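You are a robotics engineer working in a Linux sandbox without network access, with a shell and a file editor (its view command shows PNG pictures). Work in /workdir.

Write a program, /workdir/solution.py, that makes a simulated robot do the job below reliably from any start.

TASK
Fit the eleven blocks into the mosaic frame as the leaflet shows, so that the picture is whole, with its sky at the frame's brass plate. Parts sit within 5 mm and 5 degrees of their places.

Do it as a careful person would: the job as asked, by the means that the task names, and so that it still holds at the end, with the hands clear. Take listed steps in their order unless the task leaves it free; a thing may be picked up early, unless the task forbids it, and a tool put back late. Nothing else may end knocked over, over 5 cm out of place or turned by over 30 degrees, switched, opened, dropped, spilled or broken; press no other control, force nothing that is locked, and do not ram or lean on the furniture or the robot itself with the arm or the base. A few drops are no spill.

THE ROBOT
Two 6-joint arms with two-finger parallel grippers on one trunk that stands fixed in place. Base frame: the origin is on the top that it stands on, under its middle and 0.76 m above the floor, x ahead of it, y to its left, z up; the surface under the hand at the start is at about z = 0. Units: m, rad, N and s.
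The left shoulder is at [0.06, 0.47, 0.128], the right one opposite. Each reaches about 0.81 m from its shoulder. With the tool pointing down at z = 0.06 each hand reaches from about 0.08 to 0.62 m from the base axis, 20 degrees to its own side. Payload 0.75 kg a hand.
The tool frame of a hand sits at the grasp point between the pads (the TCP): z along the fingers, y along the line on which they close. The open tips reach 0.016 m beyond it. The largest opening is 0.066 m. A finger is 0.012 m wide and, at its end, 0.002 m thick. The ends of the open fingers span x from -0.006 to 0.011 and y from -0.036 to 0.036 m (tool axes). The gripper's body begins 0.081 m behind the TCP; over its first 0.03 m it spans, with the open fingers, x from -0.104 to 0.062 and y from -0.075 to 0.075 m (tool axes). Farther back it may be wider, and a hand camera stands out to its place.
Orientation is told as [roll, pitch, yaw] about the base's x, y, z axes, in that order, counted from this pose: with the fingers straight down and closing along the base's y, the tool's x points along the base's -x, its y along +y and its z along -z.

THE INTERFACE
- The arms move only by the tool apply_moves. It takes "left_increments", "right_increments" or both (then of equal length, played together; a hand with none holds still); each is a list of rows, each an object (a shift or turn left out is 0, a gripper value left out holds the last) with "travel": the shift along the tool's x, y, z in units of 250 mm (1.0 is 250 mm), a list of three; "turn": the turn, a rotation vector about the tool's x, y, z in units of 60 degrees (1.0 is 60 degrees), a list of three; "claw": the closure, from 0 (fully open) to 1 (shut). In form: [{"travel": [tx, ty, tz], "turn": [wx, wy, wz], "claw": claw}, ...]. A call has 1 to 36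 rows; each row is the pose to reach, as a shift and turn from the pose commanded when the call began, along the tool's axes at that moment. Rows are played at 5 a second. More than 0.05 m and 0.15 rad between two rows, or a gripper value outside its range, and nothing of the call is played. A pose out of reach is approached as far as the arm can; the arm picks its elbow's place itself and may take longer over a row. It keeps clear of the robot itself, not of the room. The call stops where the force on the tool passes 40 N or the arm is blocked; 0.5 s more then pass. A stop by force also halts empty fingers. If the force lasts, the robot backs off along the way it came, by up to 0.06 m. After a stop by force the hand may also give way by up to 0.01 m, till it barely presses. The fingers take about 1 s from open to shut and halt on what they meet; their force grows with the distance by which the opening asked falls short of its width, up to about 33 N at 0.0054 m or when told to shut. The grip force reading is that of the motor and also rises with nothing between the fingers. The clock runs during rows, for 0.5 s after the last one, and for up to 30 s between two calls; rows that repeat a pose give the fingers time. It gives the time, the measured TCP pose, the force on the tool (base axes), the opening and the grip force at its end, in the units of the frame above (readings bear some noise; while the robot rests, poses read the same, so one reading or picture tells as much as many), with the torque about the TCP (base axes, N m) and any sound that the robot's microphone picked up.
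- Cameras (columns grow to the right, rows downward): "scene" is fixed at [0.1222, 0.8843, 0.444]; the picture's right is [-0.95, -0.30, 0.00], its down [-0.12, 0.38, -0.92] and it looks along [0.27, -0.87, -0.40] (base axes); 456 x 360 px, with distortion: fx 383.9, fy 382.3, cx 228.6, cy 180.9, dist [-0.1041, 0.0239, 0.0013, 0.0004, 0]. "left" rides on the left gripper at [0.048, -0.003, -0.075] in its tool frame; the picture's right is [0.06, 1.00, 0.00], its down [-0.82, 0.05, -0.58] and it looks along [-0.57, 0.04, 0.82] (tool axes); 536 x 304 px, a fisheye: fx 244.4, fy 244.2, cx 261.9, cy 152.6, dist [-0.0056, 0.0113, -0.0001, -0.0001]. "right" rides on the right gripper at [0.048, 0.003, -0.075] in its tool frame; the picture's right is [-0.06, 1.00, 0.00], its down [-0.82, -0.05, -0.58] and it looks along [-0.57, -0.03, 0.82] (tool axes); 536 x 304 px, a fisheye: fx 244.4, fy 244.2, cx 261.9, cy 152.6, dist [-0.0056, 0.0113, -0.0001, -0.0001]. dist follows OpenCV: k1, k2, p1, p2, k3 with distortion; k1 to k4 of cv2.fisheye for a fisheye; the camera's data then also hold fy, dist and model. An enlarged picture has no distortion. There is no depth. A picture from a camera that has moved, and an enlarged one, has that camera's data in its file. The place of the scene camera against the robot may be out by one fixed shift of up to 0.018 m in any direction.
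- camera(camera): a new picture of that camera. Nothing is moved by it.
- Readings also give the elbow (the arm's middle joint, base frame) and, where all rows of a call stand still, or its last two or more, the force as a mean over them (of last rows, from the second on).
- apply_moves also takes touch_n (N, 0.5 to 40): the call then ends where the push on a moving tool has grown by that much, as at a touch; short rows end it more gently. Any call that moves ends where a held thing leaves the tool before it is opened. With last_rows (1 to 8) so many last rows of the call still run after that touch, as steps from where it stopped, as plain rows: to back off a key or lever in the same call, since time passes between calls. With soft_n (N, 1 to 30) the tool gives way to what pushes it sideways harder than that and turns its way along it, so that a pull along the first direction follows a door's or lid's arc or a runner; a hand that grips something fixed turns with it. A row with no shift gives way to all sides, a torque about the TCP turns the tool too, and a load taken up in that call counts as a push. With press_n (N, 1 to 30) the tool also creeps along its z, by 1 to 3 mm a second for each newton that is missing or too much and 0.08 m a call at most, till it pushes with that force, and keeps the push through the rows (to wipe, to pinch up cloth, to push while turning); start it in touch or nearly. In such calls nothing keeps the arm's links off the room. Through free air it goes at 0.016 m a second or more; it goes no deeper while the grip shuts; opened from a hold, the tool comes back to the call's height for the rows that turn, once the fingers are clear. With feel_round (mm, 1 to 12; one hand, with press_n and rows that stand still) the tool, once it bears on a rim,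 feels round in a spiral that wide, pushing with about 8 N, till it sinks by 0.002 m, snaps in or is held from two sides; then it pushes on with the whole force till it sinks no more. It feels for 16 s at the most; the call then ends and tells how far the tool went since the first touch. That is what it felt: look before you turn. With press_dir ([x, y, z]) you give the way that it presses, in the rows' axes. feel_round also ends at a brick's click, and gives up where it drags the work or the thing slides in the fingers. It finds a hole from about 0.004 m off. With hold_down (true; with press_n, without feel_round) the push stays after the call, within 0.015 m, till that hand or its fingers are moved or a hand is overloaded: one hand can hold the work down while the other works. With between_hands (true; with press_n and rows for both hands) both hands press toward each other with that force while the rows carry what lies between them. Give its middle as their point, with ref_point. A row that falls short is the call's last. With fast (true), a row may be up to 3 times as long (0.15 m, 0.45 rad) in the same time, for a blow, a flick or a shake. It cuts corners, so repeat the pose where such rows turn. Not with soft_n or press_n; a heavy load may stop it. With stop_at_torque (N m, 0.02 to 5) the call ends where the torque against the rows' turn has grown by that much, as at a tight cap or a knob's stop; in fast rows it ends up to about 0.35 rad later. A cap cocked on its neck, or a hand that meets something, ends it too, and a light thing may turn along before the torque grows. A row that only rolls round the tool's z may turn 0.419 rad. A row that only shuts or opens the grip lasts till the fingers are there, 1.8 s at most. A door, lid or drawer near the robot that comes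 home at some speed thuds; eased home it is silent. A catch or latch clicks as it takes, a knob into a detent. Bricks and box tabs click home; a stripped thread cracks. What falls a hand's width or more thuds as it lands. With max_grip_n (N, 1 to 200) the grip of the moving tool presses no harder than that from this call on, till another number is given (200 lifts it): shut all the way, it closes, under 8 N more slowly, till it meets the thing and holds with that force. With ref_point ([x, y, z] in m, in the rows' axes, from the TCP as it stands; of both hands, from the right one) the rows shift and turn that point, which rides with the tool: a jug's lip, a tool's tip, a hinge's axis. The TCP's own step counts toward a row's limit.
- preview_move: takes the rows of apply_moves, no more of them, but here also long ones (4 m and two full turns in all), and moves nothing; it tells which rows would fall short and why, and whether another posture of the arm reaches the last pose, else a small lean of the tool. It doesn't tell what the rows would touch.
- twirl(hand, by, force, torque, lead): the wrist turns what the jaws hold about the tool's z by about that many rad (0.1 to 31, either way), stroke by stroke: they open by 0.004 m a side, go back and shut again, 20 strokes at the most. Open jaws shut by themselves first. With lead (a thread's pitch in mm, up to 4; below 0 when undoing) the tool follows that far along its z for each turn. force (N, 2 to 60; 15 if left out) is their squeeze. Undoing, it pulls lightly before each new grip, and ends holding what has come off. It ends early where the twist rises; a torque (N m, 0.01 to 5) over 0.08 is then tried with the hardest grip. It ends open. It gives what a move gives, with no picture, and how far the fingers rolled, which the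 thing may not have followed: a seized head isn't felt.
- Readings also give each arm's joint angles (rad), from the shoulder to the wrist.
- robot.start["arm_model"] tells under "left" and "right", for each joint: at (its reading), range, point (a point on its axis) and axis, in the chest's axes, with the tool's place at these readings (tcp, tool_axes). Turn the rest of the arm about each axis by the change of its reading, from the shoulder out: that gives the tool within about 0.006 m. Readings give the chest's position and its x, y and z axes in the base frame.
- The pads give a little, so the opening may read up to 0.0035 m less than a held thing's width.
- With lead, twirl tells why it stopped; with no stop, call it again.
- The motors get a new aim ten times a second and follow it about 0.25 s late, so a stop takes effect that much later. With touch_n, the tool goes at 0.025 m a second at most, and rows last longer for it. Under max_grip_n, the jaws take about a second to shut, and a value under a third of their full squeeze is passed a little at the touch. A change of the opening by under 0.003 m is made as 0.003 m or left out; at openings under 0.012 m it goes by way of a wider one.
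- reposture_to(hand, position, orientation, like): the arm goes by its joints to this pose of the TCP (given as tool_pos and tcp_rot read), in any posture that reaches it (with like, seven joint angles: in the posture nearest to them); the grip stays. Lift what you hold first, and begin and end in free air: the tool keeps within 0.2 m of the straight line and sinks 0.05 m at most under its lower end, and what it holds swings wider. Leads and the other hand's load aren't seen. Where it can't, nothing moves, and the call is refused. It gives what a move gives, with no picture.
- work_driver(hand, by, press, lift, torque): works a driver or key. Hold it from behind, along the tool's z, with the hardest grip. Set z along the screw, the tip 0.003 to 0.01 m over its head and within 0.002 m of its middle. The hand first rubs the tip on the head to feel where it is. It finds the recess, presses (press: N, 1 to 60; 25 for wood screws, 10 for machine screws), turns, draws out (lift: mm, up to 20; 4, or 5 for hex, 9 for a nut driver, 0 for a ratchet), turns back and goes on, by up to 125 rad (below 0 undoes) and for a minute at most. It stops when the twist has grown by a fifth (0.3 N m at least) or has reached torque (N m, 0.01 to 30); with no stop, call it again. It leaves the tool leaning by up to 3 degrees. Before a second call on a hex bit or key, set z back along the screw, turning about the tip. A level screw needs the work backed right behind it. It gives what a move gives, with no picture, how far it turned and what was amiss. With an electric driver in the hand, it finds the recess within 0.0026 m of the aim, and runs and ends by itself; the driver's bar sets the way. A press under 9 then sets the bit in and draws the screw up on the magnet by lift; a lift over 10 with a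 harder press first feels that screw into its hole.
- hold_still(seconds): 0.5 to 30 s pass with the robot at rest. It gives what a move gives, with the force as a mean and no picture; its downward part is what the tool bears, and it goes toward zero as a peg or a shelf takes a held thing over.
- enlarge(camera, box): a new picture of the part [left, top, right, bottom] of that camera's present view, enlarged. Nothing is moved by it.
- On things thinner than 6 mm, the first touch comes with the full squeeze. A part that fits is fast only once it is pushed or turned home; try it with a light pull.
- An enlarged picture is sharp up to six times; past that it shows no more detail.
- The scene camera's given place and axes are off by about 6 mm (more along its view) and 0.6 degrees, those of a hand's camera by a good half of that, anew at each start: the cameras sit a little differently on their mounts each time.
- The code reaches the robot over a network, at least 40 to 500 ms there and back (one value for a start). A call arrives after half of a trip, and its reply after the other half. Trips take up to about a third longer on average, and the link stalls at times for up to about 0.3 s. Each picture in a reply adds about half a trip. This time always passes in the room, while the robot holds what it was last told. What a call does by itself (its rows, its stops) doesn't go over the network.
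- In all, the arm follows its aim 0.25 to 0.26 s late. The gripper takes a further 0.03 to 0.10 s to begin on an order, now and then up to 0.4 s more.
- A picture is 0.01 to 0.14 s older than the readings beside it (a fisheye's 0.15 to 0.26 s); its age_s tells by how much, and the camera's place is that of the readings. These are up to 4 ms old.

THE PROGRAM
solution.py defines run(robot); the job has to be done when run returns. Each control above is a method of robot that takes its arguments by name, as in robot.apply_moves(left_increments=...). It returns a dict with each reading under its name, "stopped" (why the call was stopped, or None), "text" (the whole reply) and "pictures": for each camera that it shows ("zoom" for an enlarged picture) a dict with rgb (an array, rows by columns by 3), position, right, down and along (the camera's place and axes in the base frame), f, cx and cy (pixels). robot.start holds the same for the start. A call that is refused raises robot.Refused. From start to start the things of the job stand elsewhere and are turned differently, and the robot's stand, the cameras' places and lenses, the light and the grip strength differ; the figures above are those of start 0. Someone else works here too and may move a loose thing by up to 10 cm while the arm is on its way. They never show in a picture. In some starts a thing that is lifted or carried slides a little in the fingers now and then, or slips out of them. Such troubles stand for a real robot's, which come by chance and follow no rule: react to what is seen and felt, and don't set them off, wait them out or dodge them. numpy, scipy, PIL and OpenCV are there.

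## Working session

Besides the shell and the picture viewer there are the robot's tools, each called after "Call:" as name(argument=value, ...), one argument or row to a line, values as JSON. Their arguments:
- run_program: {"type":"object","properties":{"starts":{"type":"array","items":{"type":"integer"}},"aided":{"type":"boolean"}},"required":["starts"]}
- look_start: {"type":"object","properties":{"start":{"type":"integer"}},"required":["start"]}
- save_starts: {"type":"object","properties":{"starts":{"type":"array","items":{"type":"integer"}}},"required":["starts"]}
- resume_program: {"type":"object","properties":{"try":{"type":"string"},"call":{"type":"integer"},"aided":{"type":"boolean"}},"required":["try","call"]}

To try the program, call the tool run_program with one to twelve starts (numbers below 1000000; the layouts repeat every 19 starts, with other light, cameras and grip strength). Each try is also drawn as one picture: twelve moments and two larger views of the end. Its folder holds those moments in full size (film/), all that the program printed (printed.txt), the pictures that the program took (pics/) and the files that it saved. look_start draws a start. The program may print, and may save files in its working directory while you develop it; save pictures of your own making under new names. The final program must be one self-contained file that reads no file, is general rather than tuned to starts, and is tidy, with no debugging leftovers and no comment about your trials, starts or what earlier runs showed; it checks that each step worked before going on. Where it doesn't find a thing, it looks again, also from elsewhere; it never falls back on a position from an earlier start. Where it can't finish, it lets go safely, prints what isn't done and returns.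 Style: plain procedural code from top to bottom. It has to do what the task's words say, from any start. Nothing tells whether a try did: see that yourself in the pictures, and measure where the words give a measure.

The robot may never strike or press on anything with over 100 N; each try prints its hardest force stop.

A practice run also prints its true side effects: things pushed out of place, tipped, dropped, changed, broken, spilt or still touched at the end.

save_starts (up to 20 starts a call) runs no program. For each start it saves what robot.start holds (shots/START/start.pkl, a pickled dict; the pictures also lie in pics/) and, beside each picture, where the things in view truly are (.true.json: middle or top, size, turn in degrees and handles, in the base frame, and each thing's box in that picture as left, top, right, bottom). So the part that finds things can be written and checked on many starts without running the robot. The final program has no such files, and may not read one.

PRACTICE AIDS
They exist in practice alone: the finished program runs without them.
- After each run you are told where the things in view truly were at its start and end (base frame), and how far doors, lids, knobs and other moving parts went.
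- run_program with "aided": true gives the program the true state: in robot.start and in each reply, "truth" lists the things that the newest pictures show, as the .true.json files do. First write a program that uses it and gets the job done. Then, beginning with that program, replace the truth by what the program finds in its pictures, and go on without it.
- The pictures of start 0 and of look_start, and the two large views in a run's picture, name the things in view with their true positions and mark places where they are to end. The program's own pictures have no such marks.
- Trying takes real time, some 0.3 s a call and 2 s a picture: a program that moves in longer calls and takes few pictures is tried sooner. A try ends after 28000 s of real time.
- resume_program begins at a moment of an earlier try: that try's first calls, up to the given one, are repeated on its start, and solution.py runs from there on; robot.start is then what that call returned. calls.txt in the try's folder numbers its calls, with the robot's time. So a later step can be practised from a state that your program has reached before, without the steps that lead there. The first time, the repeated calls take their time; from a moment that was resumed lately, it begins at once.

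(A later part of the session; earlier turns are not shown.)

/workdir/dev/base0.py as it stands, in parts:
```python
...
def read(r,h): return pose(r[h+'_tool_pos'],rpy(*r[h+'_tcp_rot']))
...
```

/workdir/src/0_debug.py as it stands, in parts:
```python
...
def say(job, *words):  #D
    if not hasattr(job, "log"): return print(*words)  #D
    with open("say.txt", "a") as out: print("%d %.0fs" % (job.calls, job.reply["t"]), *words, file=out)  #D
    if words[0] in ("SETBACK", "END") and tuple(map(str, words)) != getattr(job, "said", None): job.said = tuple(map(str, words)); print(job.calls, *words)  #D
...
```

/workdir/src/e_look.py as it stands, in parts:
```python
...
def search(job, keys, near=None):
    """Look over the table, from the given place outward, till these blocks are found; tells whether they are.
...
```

View /workdir/v/a.png

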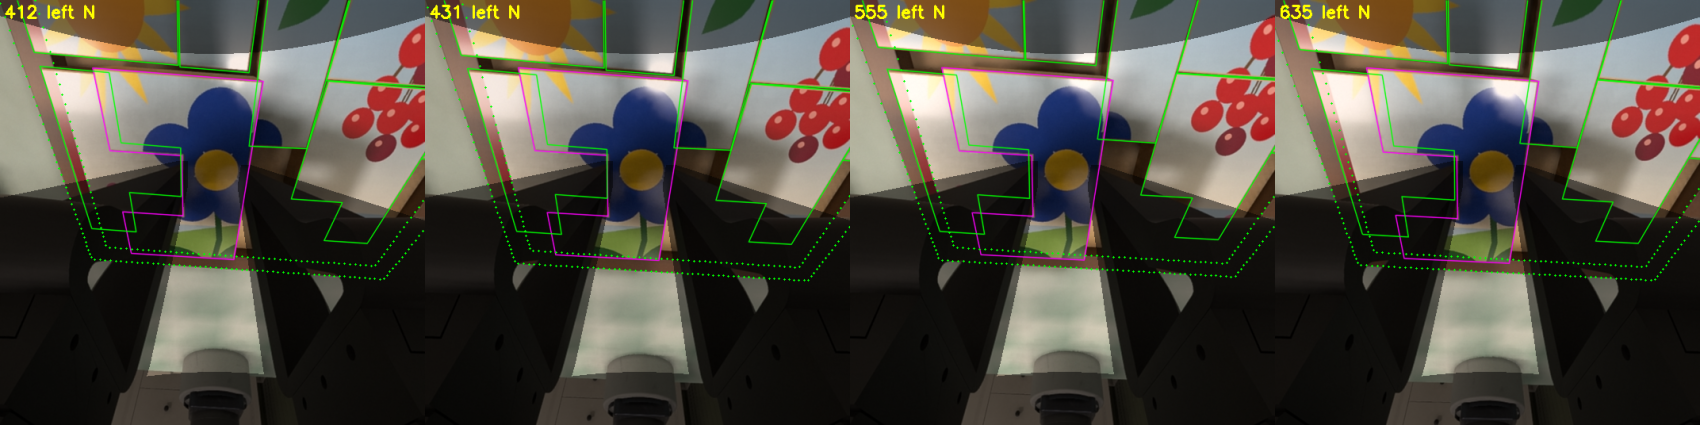

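```bash
cd /workdir; sed -n 1,290p src/d_arm.py
```

```text
# ---------------------------------------------------------------- the arms

DOWN = np.diag([-1.0, 1.0, -1.0])
TIP = np.array([3.7, 0, 16.4]) * MM
WIDEST = 0.066
EMPTY = 0.012  # fingers that are closer than this hold no block
# The joints are waist, shoulder, elbow, forearm, wrist and roll; all at 0, the arm points straight up.
AXES = (2, 1, 1, 2, 1, 2)
LOWEST = np.array([-1.31, -1.0, 0.42, -1.9, 0.3, -2.99])
HIGHEST = np.array([1.31, 1.35, 2.7, 1.9, 2.15, 2.99])
SCATTER = np.array([0.0015, 0.0025, 0.005, 0.0015, 0.0022, 0.0015])  # of a joint's small steps
JOINT_SETS = np.array(list(np.ndindex(2, 2, 2, 2, 2, 2)))


class Setback(Exception):
    """A step did not work out."""


def read_tool(reply, name):
    return pose(reply[name + "_tool_pos"], Rotation.from_euler("xyz", reply[name + "_tcp_rot"]).as_matrix() @ DOWN)


def read_camera(picture):
    axes = np.array([picture["right"], picture["down"], picture["along"]]).T
    return pose(picture["position"], Rotation.from_matrix(axes).as_matrix())


def new_arm(start, name, side):
    model, tool = start["arm_model"][name], read_tool(start, name)
    shoulder, elbow, wrist = np.array(model["point"])[[1, 3, 5]]
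    upper, fore, hand = np.linalg.norm([elbow - shoulder, wrist - elbow, model["tcp"] - wrist], axis=1)
    mount = inv(tool) @ read_camera(start["pictures"][name])
    arm = SimpleNamespace(name=name, side=side, shoulder=shoulder + start["chest position"], upper=upper, fore=fore,
                          hand=hand, told_mount=mount, mount=mount, offsets=np.zeros(6), fix=np.zeros(6),
                          width=start[name + "_width"], way=np.zeros(6), stuck=np.zeros(6), held=None, hold=None,
                          astray=False)
    arm.joints = arm.command = inverse(arm, tool)
    return arm


def links(arm, joints):
    """The frames of the six joints and of the tool in the base's axes."""
    frames, frame = [], pose(arm.shoulder)
    for angle, axis, length in zip(joints, AXES, (0, arm.upper, 0, arm.fore, 0, arm.hand)):
        frames.append(frame @ pose(turn=angle * np.eye(3)[axis]))
        frame = frames[-1] @ pose([0, 0, length])
    return frames + [frame]


def jacobian_of(arm, joints):
    *frames, tool = links(arm, joints)
    axes = np.array([frame[:3, axis] for frame, axis in zip(frames, AXES)])
    return np.c_[np.cross(axes, [tool[:3, 3] - frame[:3, 3] for frame in frames]), axes].T


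def inverse(arm, tool):
    """The joint angles for a tool pose in the base's axes; out of reach, the elbow is straight."""
    x, y, z = tool[:3, 3] - arm.hand * tool[:3, 2] - arm.shoulder
    bend = (x * x + y * y + z * z - arm.upper ** 2 - arm.fore ** 2) / (2 * arm.upper * arm.fore)
    waist, elbow = np.arctan2(y, x), np.arccos(np.clip(bend, -1, 1))
    inner = np.arctan2(arm.fore * np.sin(elbow), arm.upper + arm.fore * np.cos(elbow))
    shoulder = np.arctan2(np.hypot(x, y), z) - inner
    rest = rot([0, -shoulder - elbow, 0]) @ rot([0, 0, -waist]) @ tool[:3, :3]
    return np.array([waist, shoulder, elbow, np.arctan2(rest[1, 2], rest[0, 2]),
                     np.arccos(np.clip(rest[2, 2], -1, 1)), np.arctan2(rest[2, 1], -rest[2, 0])])


def wrapped(angle):
    return (angle + np.pi) % (2 * np.pi) - np.pi


def tool_of(job, arm, joints=None):
    """Where the tool truly is in the room at these joint readings, or now."""
    joints = arm.joints if joints is None else joints
    return nudged(inv(job.room) @ links(arm, joints + arm.offsets)[-1], arm.fix)


def posture(job, arm, tool):
    """The joint readings at which the tool truly has this pose in the room, or None if they are out of bounds."""
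    joints = wrapped(inverse(arm, job.room @ nudged(tool, -arm.fix)) - arm.offsets)
    within = (joints > np.minimum(LOWEST, arm.joints - 0.015)) & (joints < np.maximum(HIGHEST, arm.joints + 0.015))
    return joints if within.all() else None


def margins(joints):
    return np.minimum(joints - LOWEST, HIGHEST - joints)


def parked(arm):
    """The posture in which the hand waits, high up on its own side."""
    return inverse(arm, pose([0.29, 0.39 * arm.side, 0.22], DOWN))


def learn(job, arm, tool, doubt=np.zeros((6, 6))):
    """Take a tool pose that was seen in the room into the Kalman filter of the room's place and the joints' offsets."""
    seen, joints = job.room @ tool, arm.joints + arm.offsets
    slope = np.zeros((6, 18))
    slope[:, :6] = -np.eye(6)
    slope[:3, 3:6] = -np.cross(np.eye(3), seen[:3, 3] - job.room[:3, 3]).T
    first = 6 + 6 * job.arms.index(arm)
    slope[:, first:first + 6] = jacobian_of(arm, joints)
    job.doubt[:6, :6] += np.diag([0.0001, 0.0001, 0, 0, 0, 0.0003]) ** 2  # the board may slide
    noise = doubt + np.diag([0.0012] * 3 + [0.006] * 3) ** 2
    gain = job.doubt @ slope.T @ np.linalg.inv(slope @ job.doubt @ slope.T + noise)
    steps = (gain @ gap(links(arm, joints)[-1], seen)).reshape(3, 6)
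    job.doubt = job.doubt - gain @ slope @ job.doubt
    job.room = nudged(job.room, steps[0])
    for each, step in zip(job.arms, steps[1:]):
        each.offsets, each.fix = each.offsets + step, np.zeros(6)
    arm.fix = gap(tool_of(job, arm), tool)


def lag(arm, joints, way):
    """How far weight and friction leave each joint from its command when it last turned the given way."""
    radius = arm.upper * np.sin(joints[1]) + arm.fore * np.sin(joints[1] + joints[2])
    return (np.array([0, 0.037 * radius, 0.008, 0, 0, 0])
            - way * np.array([0.0027, 0.028 * radius, 0.007, 0.0027, 0.003, 0.0025]))


def note(job, reply):
    for arm in job.arms:
        arm.joints, arm.width = inverse(arm, read_tool(reply, arm.name)), reply[arm.name + "_width"]
    job.reply = reply  #D


def play(job, arm, commands, opening=None, **limits):
    """Send joint commands as rows, adding rows where they lie too far apart."""
    dense = [arm.command]
    for command in commands:
        step = np.abs(gap(links(arm, dense[-1])[-1], links(arm, command)[-1]))
        count = int(max(np.linalg.norm(step[:3]) / 0.047, np.linalg.norm(step[3:]) / 0.143)) + 1
        dense += list(np.linspace(dense[-1], command, count + 1)[1:])
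    claw = {} if opening is None else {"claw": float(np.clip(1 - opening / WIDEST, 0, 1))}
    for first in range(1, len(dense), 20):
        back = inv(links(arm, arm.command)[-1])
        tools = [back @ links(arm, command)[-1] for command in dense[first:first + 20]]
        rows = [dict(claw, travel=(tool[:3, 3] / 0.25).tolist(), turn=(rotvec(tool) * 3 / np.pi).tolist())
                for tool in tools]
        reply = job.robot.apply_moves(**{arm.name + "_increments": rows}, **limits)
        note(job, reply)
        arm.command = dense[first:first + 20][-1]
        job.log.append(dict(tag="move", t=reply["t"], hand=arm.name, command=arm.command, joints=arm.joints, way=arm.way, tool=tool_of(job, arm), force=reply[arm.name + "_wrist_force"], width=arm.width, stopped=reply["stopped"], text=reply["text"] if reply["stopped"] or "sound" in reply["text"] or "hear" in reply["text"] else "")); job.calls += 1  #D
        if reply["stopped"] or "out of reach" in reply["text"]:
            for each in job.arms:  # a stop alters the commands of both arms
                each.way, each.astray = np.zeros(6), True
            arm.command = arm.joints - (0 if reply["stopped"] else lag(arm, arm.joints, arm.way))
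            raise Setback("the %s arm was stopped: %s" % (arm.name, reply["stopped"] or "out of reach"))


def follow(job, arm, postures, opening=None, rest=2):
    """Go through joint readings, commanding each beyond the joints' friction."""
    commands, last, arm.stuck = [], arm.joints, np.zeros(6)
    for joints in postures:
        arm.way = np.where(np.abs(joints - last) > 0.0005, np.sign(joints - last), arm.way)
        commands.append(joints - lag(arm, joints, arm.way))
        last = joints
    play(job, arm, commands + commands[-1:] * rest, opening)


def inch(job, arm, tool, point, leeway):
    """One small step toward a pose, exact to about leeway for a point on the tool; tells whether one was of use.

    Every joint that turns adds its scatter, so only those turn that do more good
    than that. The others are commanded to the middle of their friction, where they stick.
    """
    leeway = np.array([leeway, leeway, 0.0013, 0.018, 0.018, leeway / 0.05])
    before, now = arm.joints, job.room @ tool_of(job, arm)
    error = gap(now @ pose(point), job.room @ tool @ pose(point)) / leeway
    slope = jacobian_of(arm, before + arm.offsets)
    slope[:3] += np.cross(slope[3:].T, now[:3, :3] @ point).T
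    slopes = slope / leeway[:, None] * JOINT_SETS[:, None]
    steps = np.linalg.pinv(slopes) @ error * JOINT_SETS
    left = ((error - (slopes @ steps[..., None])[..., 0]) ** 2).sum(1)
    step = steps[np.argmin(left + ((slopes ** 2).sum(1) * (SCATTER ** 2 / 2 + (0.06 * steps) ** 2)).sum(1))]
    say(job, "      inch", mm(error * leeway), "step", mm(step), mm(arm.stuck * (arm.stuck * step > 0)))  #D
    if step.any():
        arm.way = np.where(step, np.sign(step), np.sign(arm.way) * [0, 0.5, 0, 0, 0, 0])
        more = arm.stuck * (arm.stuck * step > 0)
        play(job, arm, [before + step + more - lag(arm, before, arm.way)] * 2)
        held_back = step * (arm.joints - before) < step ** 2 / 4
        arm.stuck = np.clip(more + 0.002 * np.sign(step), -0.005, 0.005) * held_back
    return step.any()


def raised(arm, tool, height):
    """The pose from which the shoulder alone lowers the tool by this height onto the given one."""
    step = jacobian_of(arm, arm.joints)[:, 1]
    return nudged(tool, step * height / step[2])


def miss(job, arm, tool, point):
    """How far a point on the tool is from its place at this pose: sideways, counting yaw too, and upward."""
    height = carry(tool_of(job, arm), point)[2] - carry(tool, point)[2]
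    off = gap(raised(arm, tool, height) @ pose(point), tool_of(job, arm) @ pose(point))
    return np.linalg.norm(off[[0, 1, 5]] * [1, 1, 0.04]), height


def settle(job, arm, tool, point, leeway, steps=4):
    for _ in range(steps):
        sideways, height = miss(job, arm, tool, point)
        if (sideways < leeway and abs(height) < 0.0015) or not inch(job, arm, tool, point, leeway / 1.4):
            break


def sink(job, arm, tool, point, leeway, depth):
    """Go down through a pose to this depth below it in gentle steps, lining up first; tells whether it got there."""
    stalls = 0
    for _ in range(12):
        height = miss(job, arm, tool, point)[1]
        if height < 0.0012 - depth or stalls == 2:
            break
        if height > -0.0015 and not stalls:
            settle(job, arm, raised(arm, tool, height), point, leeway, 3)
            height = miss(job, arm, tool, point)[1]
        inch(job, arm, raised(arm, tool, min(max(height - 0.0045, -depth), height - 0.003)), point, 0.0008)
        stalls = stalls + 1 if miss(job, arm, tool, point)[1] > height - 0.0012 else 0
    return miss(job, arm, tool, point)[1] < 0.002 - depth


def set_fingers(job, arm, opening, force=200):
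    play(job, arm, [arm.command] * 2, opening, max_grip_n=force)


def reposture(job, arm, joints):
    """Go to a posture by the robot's own way, which also sets the command exactly."""
    tool = links(arm, joints)[-1]
    angles = Rotation.from_matrix(tool[:3, :3] @ DOWN).as_euler("xyz")
    note(job, job.robot.reposture_to(hand=arm.name, position=tool[:3, 3].tolist(), orientation=angles.tolist()))
    arm.command = joints
    job.calls += 1  #D


# ---------------------------------------------------------------- keeping clear

# Boxes as x, y and z ranges in millimetres: the workplace in the room's axes, the robot in the base's.
FURNITURE = ((146, 450, -450, -70, 0, 260),  # drying box
             (102, 150, -345, -327, 65, 190),  # its handle
             (125, 150, -425, -385, 60, 100),  # its knob
             (90, 250, -612, -450, 0, 60),  # its cord
             (40, 250, -612, -565, 0, 200),  # its plug
             (-900, 900, -900, -612, 0, 900),  # wall
             (132, 300, -30, 390, 0, 50), (150, 300, -30, 390, 0, 130), (179, 300, -30, 390, 0, 290),  # leaflet
             (38, 102, 418, 482, 0, 60),  # cup
             (25, 260, 482, 620, 0, 60))  # bowl
GROUND = ((-900, 900, -900, 900, -100, 0), (-120, 120, -400, 400, -100, 9))
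ROBOT = ((-100, 60, -60, 60, 0, 800), (-40, 145, 385, 555, 0, 30), (-40, 145, -555, -385, 0, 30),
         (-10, 125, 405, 535, 0, 160), (-10, 125, -535, -405, 0, 160))
# In the mosaic's axes: floor, rims and the plate's knob.
FRAME = ((-125, 125, -111, 111, 0, 21), (-112.5, -98.5, -98.5, 98.5, 0, 31), (98.5, 112.5, -98.5, 98.5, 0, 31),
         (-112.5, 112.5, -98.5, -84.5, 0, 31), (-112.5, 112.5, 84.5, 98.5, 0, 31), (-5, 5, 87, 97, 0, 36))
# In the tool's axes: rail, bracket, camera and motor.
BODY = ((-26, 26, -76, 76, -105, -79), (-113, -25, -23, 23, -145, -100), (26, 63, -13, 13, -95, -65),
        (-35, 40, -42, 42, -215, -105))


def boxes(ranges, frame=np.eye(4)):
    """Solids, one to a row: the pose that leads into the box's own axes, and its half sizes."""
    ranges = np.reshape(ranges, (-1, 3, 2)) * MM
    return np.array([np.r_[inv(frame @ pose(r.mean(1)))[:3].ravel(), (r[:, 1] - r[:, 0]) / 2] for r in ranges])


def block_boxes(key, place):
    half = (CELL / 2 - INSET) / MM
    return boxes([(x - half, x + half, y - half, y + half, -THICK / MM, 0) for x, y in CELLS[key] / MM], place)


def shell(ranges, step):
    """Points on a box's surface."""
    ranges = np.reshape(ranges, (3, 2))
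    axes = [np.linspace(low, high, int((high - low) / step) + 2) for low, high in ranges]
    points = np.stack(np.meshgrid(*axes), -1).reshape(-1, 3)
    return points[(points[..., None] == ranges).any((1, 2))] * MM


def finger_points(opening):
    depths = (-70, -50, -30, -15, -4, 3, 8, 12, 16.4)
    profile = [np.interp(depths, (-50, -30, 16.4), sizes) for sizes in
               ((-24, -18, -1.3), (27, 19, 8.7), (4, 3, 0), (28, 22, 2))]
    points = np.array([(x, y, z) for z, x0, x1, y0, y1 in zip(depths, *profile)
                       for x in (x0, (x0 + x1) / 2, x1) for y in (y0, y1)]) * MM + [0, opening / 2, 0]
    return np.vstack([points, points * [1, -1, 1]])


def block_points(key):
    points = np.vstack([outline(key), walk(outline(key), 0.009)[0], CELLS[key]])
    return np.vstack([at_height(points, 0), at_height(points, -THICK)])


BODY_POINTS = np.vstack([shell(ranges, 18) for ranges in BODY])
# Points on the fingers, each with the distance at which the robot keeps it from the axis of the arm's foot.
```

```bash
cd /workdir; awk '$1>=400 && $1<=446' runs/051_start479/say.txt | cut -c1-170; awk '$1>=543 && $1<=555' runs/051_start479/say.txt | cut -c1-170
```

```text
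400 564s    load N 0.83 width 0.0262 slid [-0.0 -0.0 0.1 -6.6 -0.4 -0.1] off [1.1 1.2 -1.0] yaw 0.1 tilt 0.5/1
400 564s    frame 0.72 0.92 0.07 [0.6 0.7 0.3 3.4 3.9 3.5] moved [-1.3 -1.1 0.6 4.7 -1.1 -1.7]
400 564s    NOW [-2.3 -3.3 30.7 -2.8 12.5 -0.2] off [-0.2 0.2 -0.3] yaw -0.0 tilt 0.7/1
400 564s   entry [1.1 -2.5 11.5] room [0.8] [0. 1. 0.]
400 564s       inch [1.2 -4.1 -5.8 -20.7 -7.8 11.7] step [0.0 10.4 -0.0 -4.8 -22.3 -11.1] [0.0 0.0 0.0 0.0 0.0 0.0]
401 565s       inch [1.9 -0.6 2.6 -12.6 -9.9 -0.5] step [0.0 -5.2 0.0 5.4 -4.9 0.0] [0.0 0.0 0.0 -0.0 -0.0 -0.0]
402 566s       inch [-0.1 0.2 2.5 -9.7 -0.8 1.4] step [0.0 -5.0 0.0 0.0 2.7 -1.4] [0.0 -2.0 0.0 0.0 -0.0 0.0]
404 567s    load N 0.81 width 0.0262 slid [0.0 -0.0 -0.0 -0.7 -0.2 -0.3] off [-0.8 -0.4 0.4] yaw -0.4 tilt 0.5/1
404 567s    frame 0.71 0.95 0.08 [0.6 0.6 0.2 2.8 3.1 3.2] moved [-0.2 -0.2 -0.1 0.8 -0.5 0.1]
404 567s    NOW [1.6 0.1 24.3 8.7 -0.2 11.3] off [-1.0 -0.6 0.3] yaw -0.4 tilt 0.5/1
404 567s   entry [1.2 -2.6 9.2] room [0.8] [0. 1. 0.]
404 567s       inch [-2.4 -0.2 -0.1 -6.8 4.5 -2.2] step [0.0 0.0 -0.0 -9.4 4.9 3.8] [0.0 -0.0 0.0 0.0 2.0 -0.0]
405 568s       inch [1.4 -1.0 -0.7 -10.6 -3.9 -3.1] step [0.0 -0.0 -0.0 2.7 -6.8 2.7] [0.0 0.0 0.0 -0.0 0.0 2.0]
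406 569s       inch [-0.0 1.3 -0.6 -1.5 1.1 5.8] step [0.0 0.0 -0.0 3.2 4.5 -6.4] [0.0 0.0 0.0 2.0 -0.0 0.0]
407 570s       inch [-0.2 0.6 -4.5 1.8 6.0 0.8] step [0.0 8.7 0.0 0.0 0.0 0.0] [0.0 0.0 0.0 0.0 0.0 -0.0]
408 571s       inch [-0.1 0.6 -4.4 5.6 7.7 0.7] step [0.0 8.5 0.0 0.0 0.0 0.0] [0.0 0.0 0.0 0.0 0.0 0.0]
409 572s       inch [-0.1 0.8 -4.4 6.1 8.0 0.7] step [0.0 8.7 0.0 1.1 0.0 0.0] [0.0 2.0 0.0 0.0 0.0 0.0]
410 573s   rub
412 577s    load N 0.84 width 0.0262 slid [0.1 0.0 -0.3 8.3 -18.7 -1.2] off [-0.7 -0.1 -0.6] yaw -0.5 tilt 0.9/1
412 577s    frame 0.71 0.95 0.08 [0.6 0.5 0.2 2.5 3.1 3.4] moved [-0.2 -0.0 0.2 0.4 -0.9 -0.6]
412 577s    NOW [2.0 -0.0 19.6 -13.8 3.3 8.8] off [-0.9 -0.1 -0.4] yaw -0.5 tilt 0.8/1
412 577s SETBACK the notched block caught on a neighbour
414 578s    load N 0.85 width 0.0262 slid [-0.0 0.0 0.1 2.2 -1.6 -0.2] off [-0.5 -0.5 -0.2] yaw -0.5 tilt 1.1/1
416 580s    load N 0.85 width 0.0262 slid [0.0 -0.0 -0.0 0.4 -0.7 0.5] off [-1.2 -0.1 0.4] yaw -0.2 tilt 0.2/1
416 580s    frame 0.74 0.95 0.08 [0.6 0.6 0.2 2.9 3.5 3.2] moved [0.5 -0.1 -0.2 -0.4 1.0 1.3]
416 580s    NOW [1.2 1.3 33.1 0.5 2.5 -3.0] off [-0.7 -0.2 0.1] yaw -0.2 tilt 0.1/1
416 580s   entry [1.5 -2.4 12.6] room [0.8] [0. 1. 0.]
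416 580s       inch [-3.3 -0.9 -8.3 -10.7 -4.4 15.6] step [0.0 15.5 0.0 -13.3 -2.2 -14.5] [0.0 0.0 0.0 0.0 0.0 0.0]
417 581s       inch [0.4 0.6 1.8 -15.4 -19.5 2.4] step [0.0 -3.6 0.0 3.4 1.9 -3.7] [0.0 0.0 0.0 -0.0 -0.0 -0.0]
418 582s       inch [-0.2 -1.0 1.7 -22.5 -16.6 0.2] step [0.0 -3.7 0.0 -2.9 -2.5 0.0] [0.0 -2.0 0.0 0.0 0.0 -0.0]
419 583s       inch [-1.3 0.3 1.7 -16.6 -11.5 0.2] step [0.0 -3.5 0.0 -4.0 4.5 0.0] [0.0 -4.0 0.0 -2.0 -0.0 0.0]
421 584s    load N 0.83 width 0.0262 slid [-0.0 -0.0 0.0 0.6 0.1 0.0] off [-0.7 -0.3 -0.4] yaw -0.3 tilt 0.8/1
421 584s    frame 0.72 0.95 0.08 [0.6 0.5 0.2 2.5 3.1 3.2] moved [-0.4 0.2 -0.0 0.5 -0.3 -0.3]
421 584s    NOW [2.0 -0.2 23.6 -10.4 10.1 12.4] off [-1.1 -0.1 -0.4] yaw -0.3 tilt 0.8/1
421 584s   entry [1.5 -2.4 12.3] room [0.8] [0. 1. 0.]
421 584s       inch [-1.9 -0.0 -0.1 -15.9 -14.0 -0.0] step [0.0 0.0 0.0 -7.1 4.0 0.0] [0.0 -0.0 0.0 -0.0 0.0 0.0]
422 585s       inch [1.7 0.2 -2.5 -17.1 -21.8 0.5] step [0.0 4.5 -0.0 7.1 -5.0 -2.1] [0.0 0.0 0.0 -0.0 0.0 0.0]
423 586s       inch [0.1 1.2 0.7 -16.2 -18.8 1.4] step [0.0 -0.0 -0.0 3.2 3.7 -2.4] [0.0 0.0 0.0 0.0 -0.0 -2.0]
424 587s       inch [-0.2 -0.1 -4.5 -16.5 -13.1 -6.9] step [0.0 8.3 -0.0 -1.2 -3.8 6.0] [0.0 0.0 0.0 0.0 0.0 -0.0]
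425 588s       inch [-0.6 1.0 0.0 -15.1 -13.1 0.2] step [0.0 -0.0 0.0 0.0 4.9 0.0] [0.0 0.0 0.0 -0.0 -0.0 0.0]
426 589s       inch [0.5 -1.1 -0.2 -24.0 -18.2 2.2] step [0.0 -0.0 0.0 0.0 -5.6 -3.2] [0.0 0.0 0.0 0.0 0.0 0.0]
427 590s       inch [-0.5 0.5 -4.4 -12.7 -10.7 2.1] step [0.0 8.1 -0.0 0.0 0.0 -2.9] [0.0 0.0 0.0 0.0 -0.0 -2.0]
428 591s       inch [-0.7 1.2 -4.0 -8.3 -8.3 -1.9] step [0.0 7.7 0.0 0.0 2.4 1.3] [0.0 2.0 0.0 0.0 0.0 -0.0]
429 592s   rub
431 596s    load N 0.82 width 0.0262 slid [0.1 0.0 -0.2 5.3 -15.2 0.1] off [-0.3 -0.9 -0.3] yaw -0.4 tilt 0.5/0
431 596s    frame 0.71 0.95 0.08 [0.6 0.5 0.2 2.4 3.0 3.2] moved [0.1 0.1 0.1 -0.7 -0.5 -0.6]
431 596s    NOW [1.8 0.7 19.7 -7.9 0.0 10.0] off [-0.2 -0.8 -0.3] yaw -0.4 tilt 0.5/0
431 596s SETBACK the notched block caught on a neighbour
433 598s    load N 0.85 width 0.0262 slid [-0.0 0.0 0.0 1.6 -0.8 -0.1] off [-1.1 -0.2 0.5] yaw -0.5 tilt 0.5/1
435 599s    load N 0.84 width 0.0262 slid [-0.0 -0.0 0.0 1.2 -0.9 0.4] off [-0.4 0.3 -0.4] yaw -0.3 tilt 0.4/1
435 599s    frame 0.73 0.95 0.08 [0.6 0.6 0.2 2.9 3.5 3.3] moved [0.0 -0.2 -0.1 -0.0 0.6 1.8]
435 599s    NOW [-0.2 0.6 34.5 3.2 6.6 -2.7] off [-0.4 0.1 -0.5] yaw -0.2 tilt 0.4/1
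435 599s   entry [1.7 -2.1 14.8] room [0.8] [0. 1. 0.]
435 599s       inch [-3.1 -2.6 -9.6 -14.8 -1.6 17.4] step [0.0 17.9 0.0 -16.7 -9.6 -15.7] [0.0 0.0 0.0 0.0 0.0 0.0]
436 600s       inch [1.9 -0.5 1.5 -15.1 -23.9 3.7] step [0.0 -3.1 0.0 6.6 -5.8 -5.7] [0.0 0.0 0.0 -0.0 -0.0 -0.0]
438 602s    load N 0.83 width 0.0262 slid [0.0 -0.0 -0.0 -0.2 0.0 0.1] off [-0.6 -0.7 -0.7] yaw -0.1 tilt 0.4/0
438 602s    frame 0.72 0.96 0.09 [0.6 0.5 0.2 2.5 3.0 3.2] moved [-0.1 0.0 0.3 -0.2 -0.2 -0.8]
438 602s    NOW [2.6 0.2 24.6 -5.9 1.6 15.6] off [-0.7 -0.6 -0.4] yaw -0.1 tilt 0.3/0
438 602s   entry [1.8 -2.1 14.5] room [0.8] [0. 1. 0.]
438 602s       inch [-2.7 0.2 -0.1 -9.0 -10.3 -1.2] step [0.0 0.0 -0.0 -9.7 6.6 2.7] [0.0 -0.0 0.0 0.0 -0.0 -0.0]
439 603s       inch [0.5 -0.9 -0.6 -12.0 -20.2 -1.7] step [0.0 -0.0 0.0 0.0 -4.8 1.2] [0.0 0.0 0.0 -0.0 0.0 2.0]
440 604s       inch [-0.7 0.4 -0.8 -5.0 -15.2 7.4] step [0.0 -0.0 0.0 -1.1 2.5 -7.5] [0.0 0.0 0.0 0.0 -0.0 0.0]
441 605s       inch [0.5 0.2 -4.5 -2.9 -17.6 2.3] step [0.0 8.6 0.0 2.9 -4.2 -3.9] [0.0 0.0 0.0 -0.0 0.0 -0.0]
442 606s       inch [-0.8 0.8 -4.4 -1.3 -11.4 -5.2] step [0.0 8.6 0.0 -1.2 0.0 3.8] [0.0 0.0 0.0 0.0 -0.0 -0.0]
443 606s       inch [-0.8 1.0 -4.4 -0.9 -11.1 -5.2] step [0.0 8.5 0.0 -0.0 1.7 3.8] [0.0 2.0 0.0 -0.0 0.0 2.0]
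444 608s   rub
446 611s    load N 0.82 width 0.0262 slid [0.0 0.0 -0.1 1.4 -5.6 -0.2] off [-0.6 -0.0 0.1] yaw -0.0 tilt 0.6/1
446 611s    frame 0.71 0.91 0.09 [0.6 0.5 0.2 2.4 3.0 3.2] moved [-0.1 0.1 -0.0 0.1 -0.6 -0.8]
446 611s    NOW [2.0 0.4 20.1 9.4 -4.0 16.3] off [-0.7 0.0 0.1] yaw -0.1 tilt 0.6/1
446 611s SETBACK the notched block caught on a neighbour
543 717s    load N 0.83 width 0.0262 slid [-0.0 -0.0 0.1 -4.9 0.0 0.2] off [-1.1 -0.3 -0.1] yaw -0.1 tilt 0.2/0
543 717s    frame 0.75 0.94 0.07 [0.6 0.6 0.3 3.1 3.6 3.3] moved [0.6 -0.3 0.3 4.2 2.2 0.7]
543 717s    NOW [-1.6 -0.6 32.3 -4.2 7.9 -1.2] off [-0.6 -0.4 0.3] yaw -0.1 tilt 0.5/0
543 717s   entry [1.8 -5.4 9.4] room [0.7] [0. 1. 0.]
543 717s       inch [-4.1 -4.7 -7.4 -16.1 -9.2 10.6] step [-11.4 13.9 -0.0 0.0 -13.5 -22.5] [0.0 0.0 0.0 0.0 0.0 0.0]
544 718s       inch [0.9 0.5 0.5 -15.3 -7.5 2.8] step [0.0 -0.0 0.0 4.6 0.0 -3.3] [-0.0 0.0 0.0 0.0 -0.0 -0.0]
546 719s    load N 0.81 width 0.0262 slid [0.0 -0.0 -0.0 -0.6 -0.2 -0.1] off [-0.7 -0.8 0.1] yaw 0.4 tilt 0.6/1
546 719s    frame 0.74 0.95 0.08 [0.6 0.5 0.2 2.6 3.2 3.2] moved [-0.2 -0.1 -0.2 -0.6 -1.4 -0.7]
546 719s    NOW [2.8 -2.9 23.9 4.0 10.0 5.4] off [-0.9 -0.9 -0.1] yaw 0.3 tilt 0.6/1
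546 719s   entry [1.7 -5.3 6.5] room [0.7] [0. 1. 0.]
546 719s       inch [-1.9 -0.2 -0.1 -16.5 0.1 1.1] step [0.0 -0.0 0.0 -7.7 3.6 0.0] [0.0 0.0 0.0 0.0 0.0 -0.0]
547 720s       inch [0.2 0.9 -4.5 -7.2 1.2 0.5] step [0.0 8.6 0.0 2.6 0.0 0.0] [0.0 0.0 0.0 -0.0 0.0 0.0]
548 721s       inch [0.6 0.8 -0.0 -13.5 2.5 2.3] step [0.0 0.0 0.0 4.0 0.0 -4.1] [0.0 0.0 0.0 0.0 0.0 0.0]
549 722s       inch [0.5 0.7 -0.0 -15.5 4.5 2.3] step [0.0 -0.0 -0.0 3.6 0.0 -3.9] [0.0 0.0 0.0 0.0 0.0 -0.0]
550 723s       inch [0.4 0.7 -0.1 -15.5 4.5 2.3] step [0.0 -0.0 0.0 3.2 0.0 -4.0] [0.0 0.0 0.0 2.0 0.0 -2.0]
551 724s       inch [-0.3 0.8 -4.4 -9.5 10.8 -2.7] step [0.0 8.6 0.0 0.0 0.0 2.8] [0.0 0.0 0.0 0.0 0.0 -0.0]
552 725s       inch [-0.4 1.3 -4.4 -8.7 11.1 2.3] step [6.9 8.3 -0.0 -14.3 1.8 7.1] [0.0 2.0 0.0 0.0 0.0 0.0]
553 726s   rub
555 730s    load N 0.84 width 0.0262 slid [0.2 0.0 -0.4 8.3 -19.6 2.1] off [-0.7 -0.4 -0.3] yaw 0.2 tilt 0.6/1
555 730s    frame 0.74 0.95 0.08 [0.6 0.5 0.2 2.5 3.3 3.4] moved [-0.1 0.4 -0.1 -1.7 0.9 0.7]
555 730s    NOW [3.0 -1.9 19.6 -11.2 3.1 4.9] off [-0.8 -0.0 -0.4] yaw 0.3 tilt 0.7/1
555 730s SETBACK the notched block caught on a neighbour
```

```bash
cd /workdir; cat > dev/t71.py <<'E'
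import glob,re,sys,collections
tot=collections.Counter();rub=collections.Counter();rubok=collections.Counter();ins=collections.Counter()
for r in sys.argv[1:]:
  row=[]
  for d in sorted(glob.glob('/workdir/runs/%s_*'%r)):
    try:L=open(d+'/say.txt').read().split('\n')
    except: continue
    c=collections.Counter();key=None;rubbed=False
    for i,l in enumerate(L):
        m=re.search(r' load (\w) ',l)
        if m:key=m.group(1)
        if l.endswith('  rub'): rub[key]+=1;rubbed=True
        if 'caught on a neighbour' in l: c[key]+=1;tot[key]+=1;rubbed=False
        if '  rise' in l:
            ins[key]+=1
            if rubbed: rubok[key]+=1
            rubbed=False
    row.append(''.join('%s%d'%kv for kv in c.items()) or '-')
  print(r,*row)
for k in ins: print(k,'inserted',ins[k],'rubs',rub[k],'rub ok',rubok[k],'caught',tot[k])
E
python3 dev/t71.py 046 047 048 049 050 051; sed -n 290,413p src/d_arm.py
```

```text
046 - - - - - - - - - - - -
047 - - - - - - - - - - - -
048
049 - - - - - - - - - - - -
050 - - - - - T1 N8 - - N1 - -
051 - - - - - - - - N15 - h1 -
S inserted 60 rubs 1 rub ok 1 caught 0
h inserted 62 rubs 0 rub ok 0 caught 1
m inserted 59 rubs 0 rub ok 0 caught 0
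c inserted 58 rubs 0 rub ok 0 caught 0
T inserted 58 rubs 0 rub ok 0 caught 1
k inserted 61 rubs 0 rub ok 0 caught 0
P inserted 59 rubs 1 rub ok 1 caught 0
N inserted 57 rubs 24 rub ok 0 caught 24
Z inserted 59 rubs 0 rub ok 0 caught 0
L inserted 57 rubs 0 rub ok 0 caught 0
B inserted 57 rubs 0 rub ok 0 caught 0
# Points on the fingers, each with the distance at which the robot keeps it from the axis of the arm's foot.
GUARDED = np.array([(0, y, z, radius) for y in (-40, 40) for z, radius in ((0, 119), (-45, 130))]) * MM


def distances(points, solids):
    """Each point's distance from the nearest solid; below 0 inside it."""
    frames = solids[:, :12].reshape(-1, 3, 4)
    beyond = np.abs(frames[:, :, :3] @ points.T + frames[:, :, 3:]) - solids[:, 12:, None]
    return (np.linalg.norm(np.maximum(beyond, 0), axis=1) + np.minimum(beyond.max(1), 0)).min(0)


def distance(points, solids):
    return distances(points, solids).min(initial=1)


def scenery(job, blocks):
    """The solids to keep well away from, and the low ones that the fingers work among."""
    return SimpleNamespace(
        tall=np.vstack([boxes(FURNITURE), boxes(ROBOT, inv(job.room))]),
        low=np.vstack([boxes(GROUND), boxes(FRAME, job.mosaic)] + [block_boxes(*item) for item in blocks.items()]))


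def room_for(job, arm, scene, joints, extra):
    """How much room is to spare at a posture: for the arm and hand, and for the extra points on the tool."""
    frames = [inv(job.room) @ frame for frame in links(arm, joints + arm.offsets)]
    limbs = np.vstack([carry(frames[1], [[-0.05, 0, 0.22], [-0.06, 0, 0.29]]),
                       carry(frames[2], at_height(np.zeros((7, 2)), np.linspace(0, arm.fore, 7)))])
    tool = tool_of(job, arm, joints)
    body, extra = carry(tool, BODY_POINTS), carry(tool, extra)
    x, y, z = (carry(links(arm, joints)[-1], GUARDED[:, :3]) - arm.shoulder * [1, 1, 0]).T
    return (min(distance(limbs, scene.tall) - 0.05, distance(body, scene.tall) - 0.008,
                distance(body[body[:, 2] < 0.1], scene.low) - 0.008,
                np.maximum(np.hypot(x, y) - GUARDED[:, 3], z - 0.12).min()),
            min(distance(extra, scene.tall) - 0.002, distance(extra[extra[:, 2] < 0.1], scene.low)))


def line(job, arm, tools, step=0.035):
    """Postures along straight lines through tool poses, swinging about the vertical the way the roll joint can."""
    ends = [posture(job, arm, tool) for tool in tools]
    if any(end is None for end in ends):
        return None
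    postures = ends[:1]
    for start, end, change in zip(tools, tools[1:], np.diff(ends, axis=0)):
        swing = change[0] - change[5] + wrapped(yaw_of(end @ inv(start)) - change[0] + change[5])
        rest = gap(nudged(start, np.array([0, 0, 0, 0, 0, swing])), end)
        count = int(max(np.linalg.norm(rest[:3]) / step, (abs(swing) + np.linalg.norm(rest[3:])) / 0.125)) + 1
        for part in np.arange(1, count + 1) / count:
            turn = rot([0, 0, (part - 1) * swing]) @ rot(part * rest[3:]) @ rot([0, 0, swing]) @ start[:3, :3]
            postures.append(posture(job, arm, pose(start[:3, 3] + part * rest[:3], turn)))
            if postures[-1] is None or np.abs(postures[-1] - postures[-2]).max() > 0.5:
                return None
    return postures[1:]


def route(job, arm, scene, start, goal, extra):
    """Postures along the shortest of some simple ways that is clear, or None."""
    def via(tool, height, drawn_in, upright):
        x, y, z = carry(tool, [0, 0, -max(height - tool[2, 3], 0) / max(-tool[2, 2], 0.5)])
        turn = rot([0, 0, yaw_of(tool @ pose(turn=DOWN))]) @ DOWN if upright else tool[:3, :3]
        return pose([-0.06, np.clip(y, -0.27, 0.3), z] if drawn_in else [x, y, z], turn)

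    def rooms(joints):
        return *room_for(job, arm, scene, joints, extra), distance(carry(tool_of(job, arm, joints), extra), scene.low)

    def clear(postures):
        return postures and all((rooms(joints) >= needed).all() for joints in postures)

    ends = [posture(job, arm, tool) for tool in (start, goal)]
    if ends[0] is None or ends[1] is None:
        return None
    needed = np.minimum(np.minimum(*map(rooms, ends)) - 0.002, 0.012)
    ways = [[start, goal]]
    for shift, height in product(([0, 0, 0], [-0.04, 0, 0.003], [-0.04, 0, 0.012]), (0.09, 0.115, 0.16)):
        out = shifted(start, shift)
        for first, second, upright in np.ndindex(2, 2, 2):
            leaving = [via(out, height, *how) for how in ((0, 0), (first, 0), (first, upright))]
            arriving = [via(goal, height, *how) for how in ((second, upright), (second, 0), (0, 0))]
            ways.append([start, out, *leaving, *arriving, goal])
    for way in ways:
        way = [way[0]] + [tool for last, tool in zip(way, way[1:]) if np.abs(tool - last).max() > 1e-6]
        postures = line(job, arm, way if len(way) > 1 else way * 2)
        if clear(postures):
            return postures
    postures = [joints for a, b in ((ends[0], parked(arm)), (parked(arm), ends[1]))
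                for joints in np.linspace(a, b, int(np.abs(b - a).max() / 0.06) + 2)[1:]]
    return postures if clear(postures) else None


def load_of(key, hold, opening):
    """Points on the fingers and on the block between them, in the tool's axes."""
    fingers = finger_points(opening)
    return fingers if key is None else np.vstack([fingers, carry(hold, block_points(key))])


def go(job, arm, goal, opening=None):
    """Take the tool to a pose along a clear way."""
    load = load_of(arm.held, arm.hold, max(arm.width, opening or 0))
    postures = route(job, arm, scenery(job, job.blocks), tool_of(job, arm), goal, load)
    if postures is None:
        raise Setback("no clear way for the %s arm" % arm.name)
    follow(job, arm, postures, opening, 3)


def straight(job, arm, goal, step=0.012, opening=None, rest=2):
    postures = line(job, arm, [tool_of(job, arm), goal], step)
    if postures is None:
        raise Setback("out of the %s arm's reach" % arm.name)
    follow(job, arm, postures, opening, rest)


def back_off(job, arm):
    """Lift the hand clear of what it works among, and put its command right after a stop."""
    tool, scene = tool_of(job, arm), scenery(job, {})
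    if tool[2, 3] < 0.08:
        goals = [shifted(tool, shift) for shift in ([0, 0, 0.03], -0.03 * tool[:3, 2], [-0.02, 0, 0.025])]
        postures = [joints for joints in (posture(job, arm, goal) for goal in goals) if joints is not None]
        if postures:
            best = max(postures, key=lambda joints: min(room_for(job, arm, scene, joints, TIP[None])[0], 0))
            follow(job, arm, np.linspace(arm.joints, best, 4)[1:])
        else:
            follow(job, arm, [arm.joints - [0, 0.06, 0, 0, 0, 0]])
    if arm.astray:
        arm.astray = False
        reposture(job, arm, arm.command)
```

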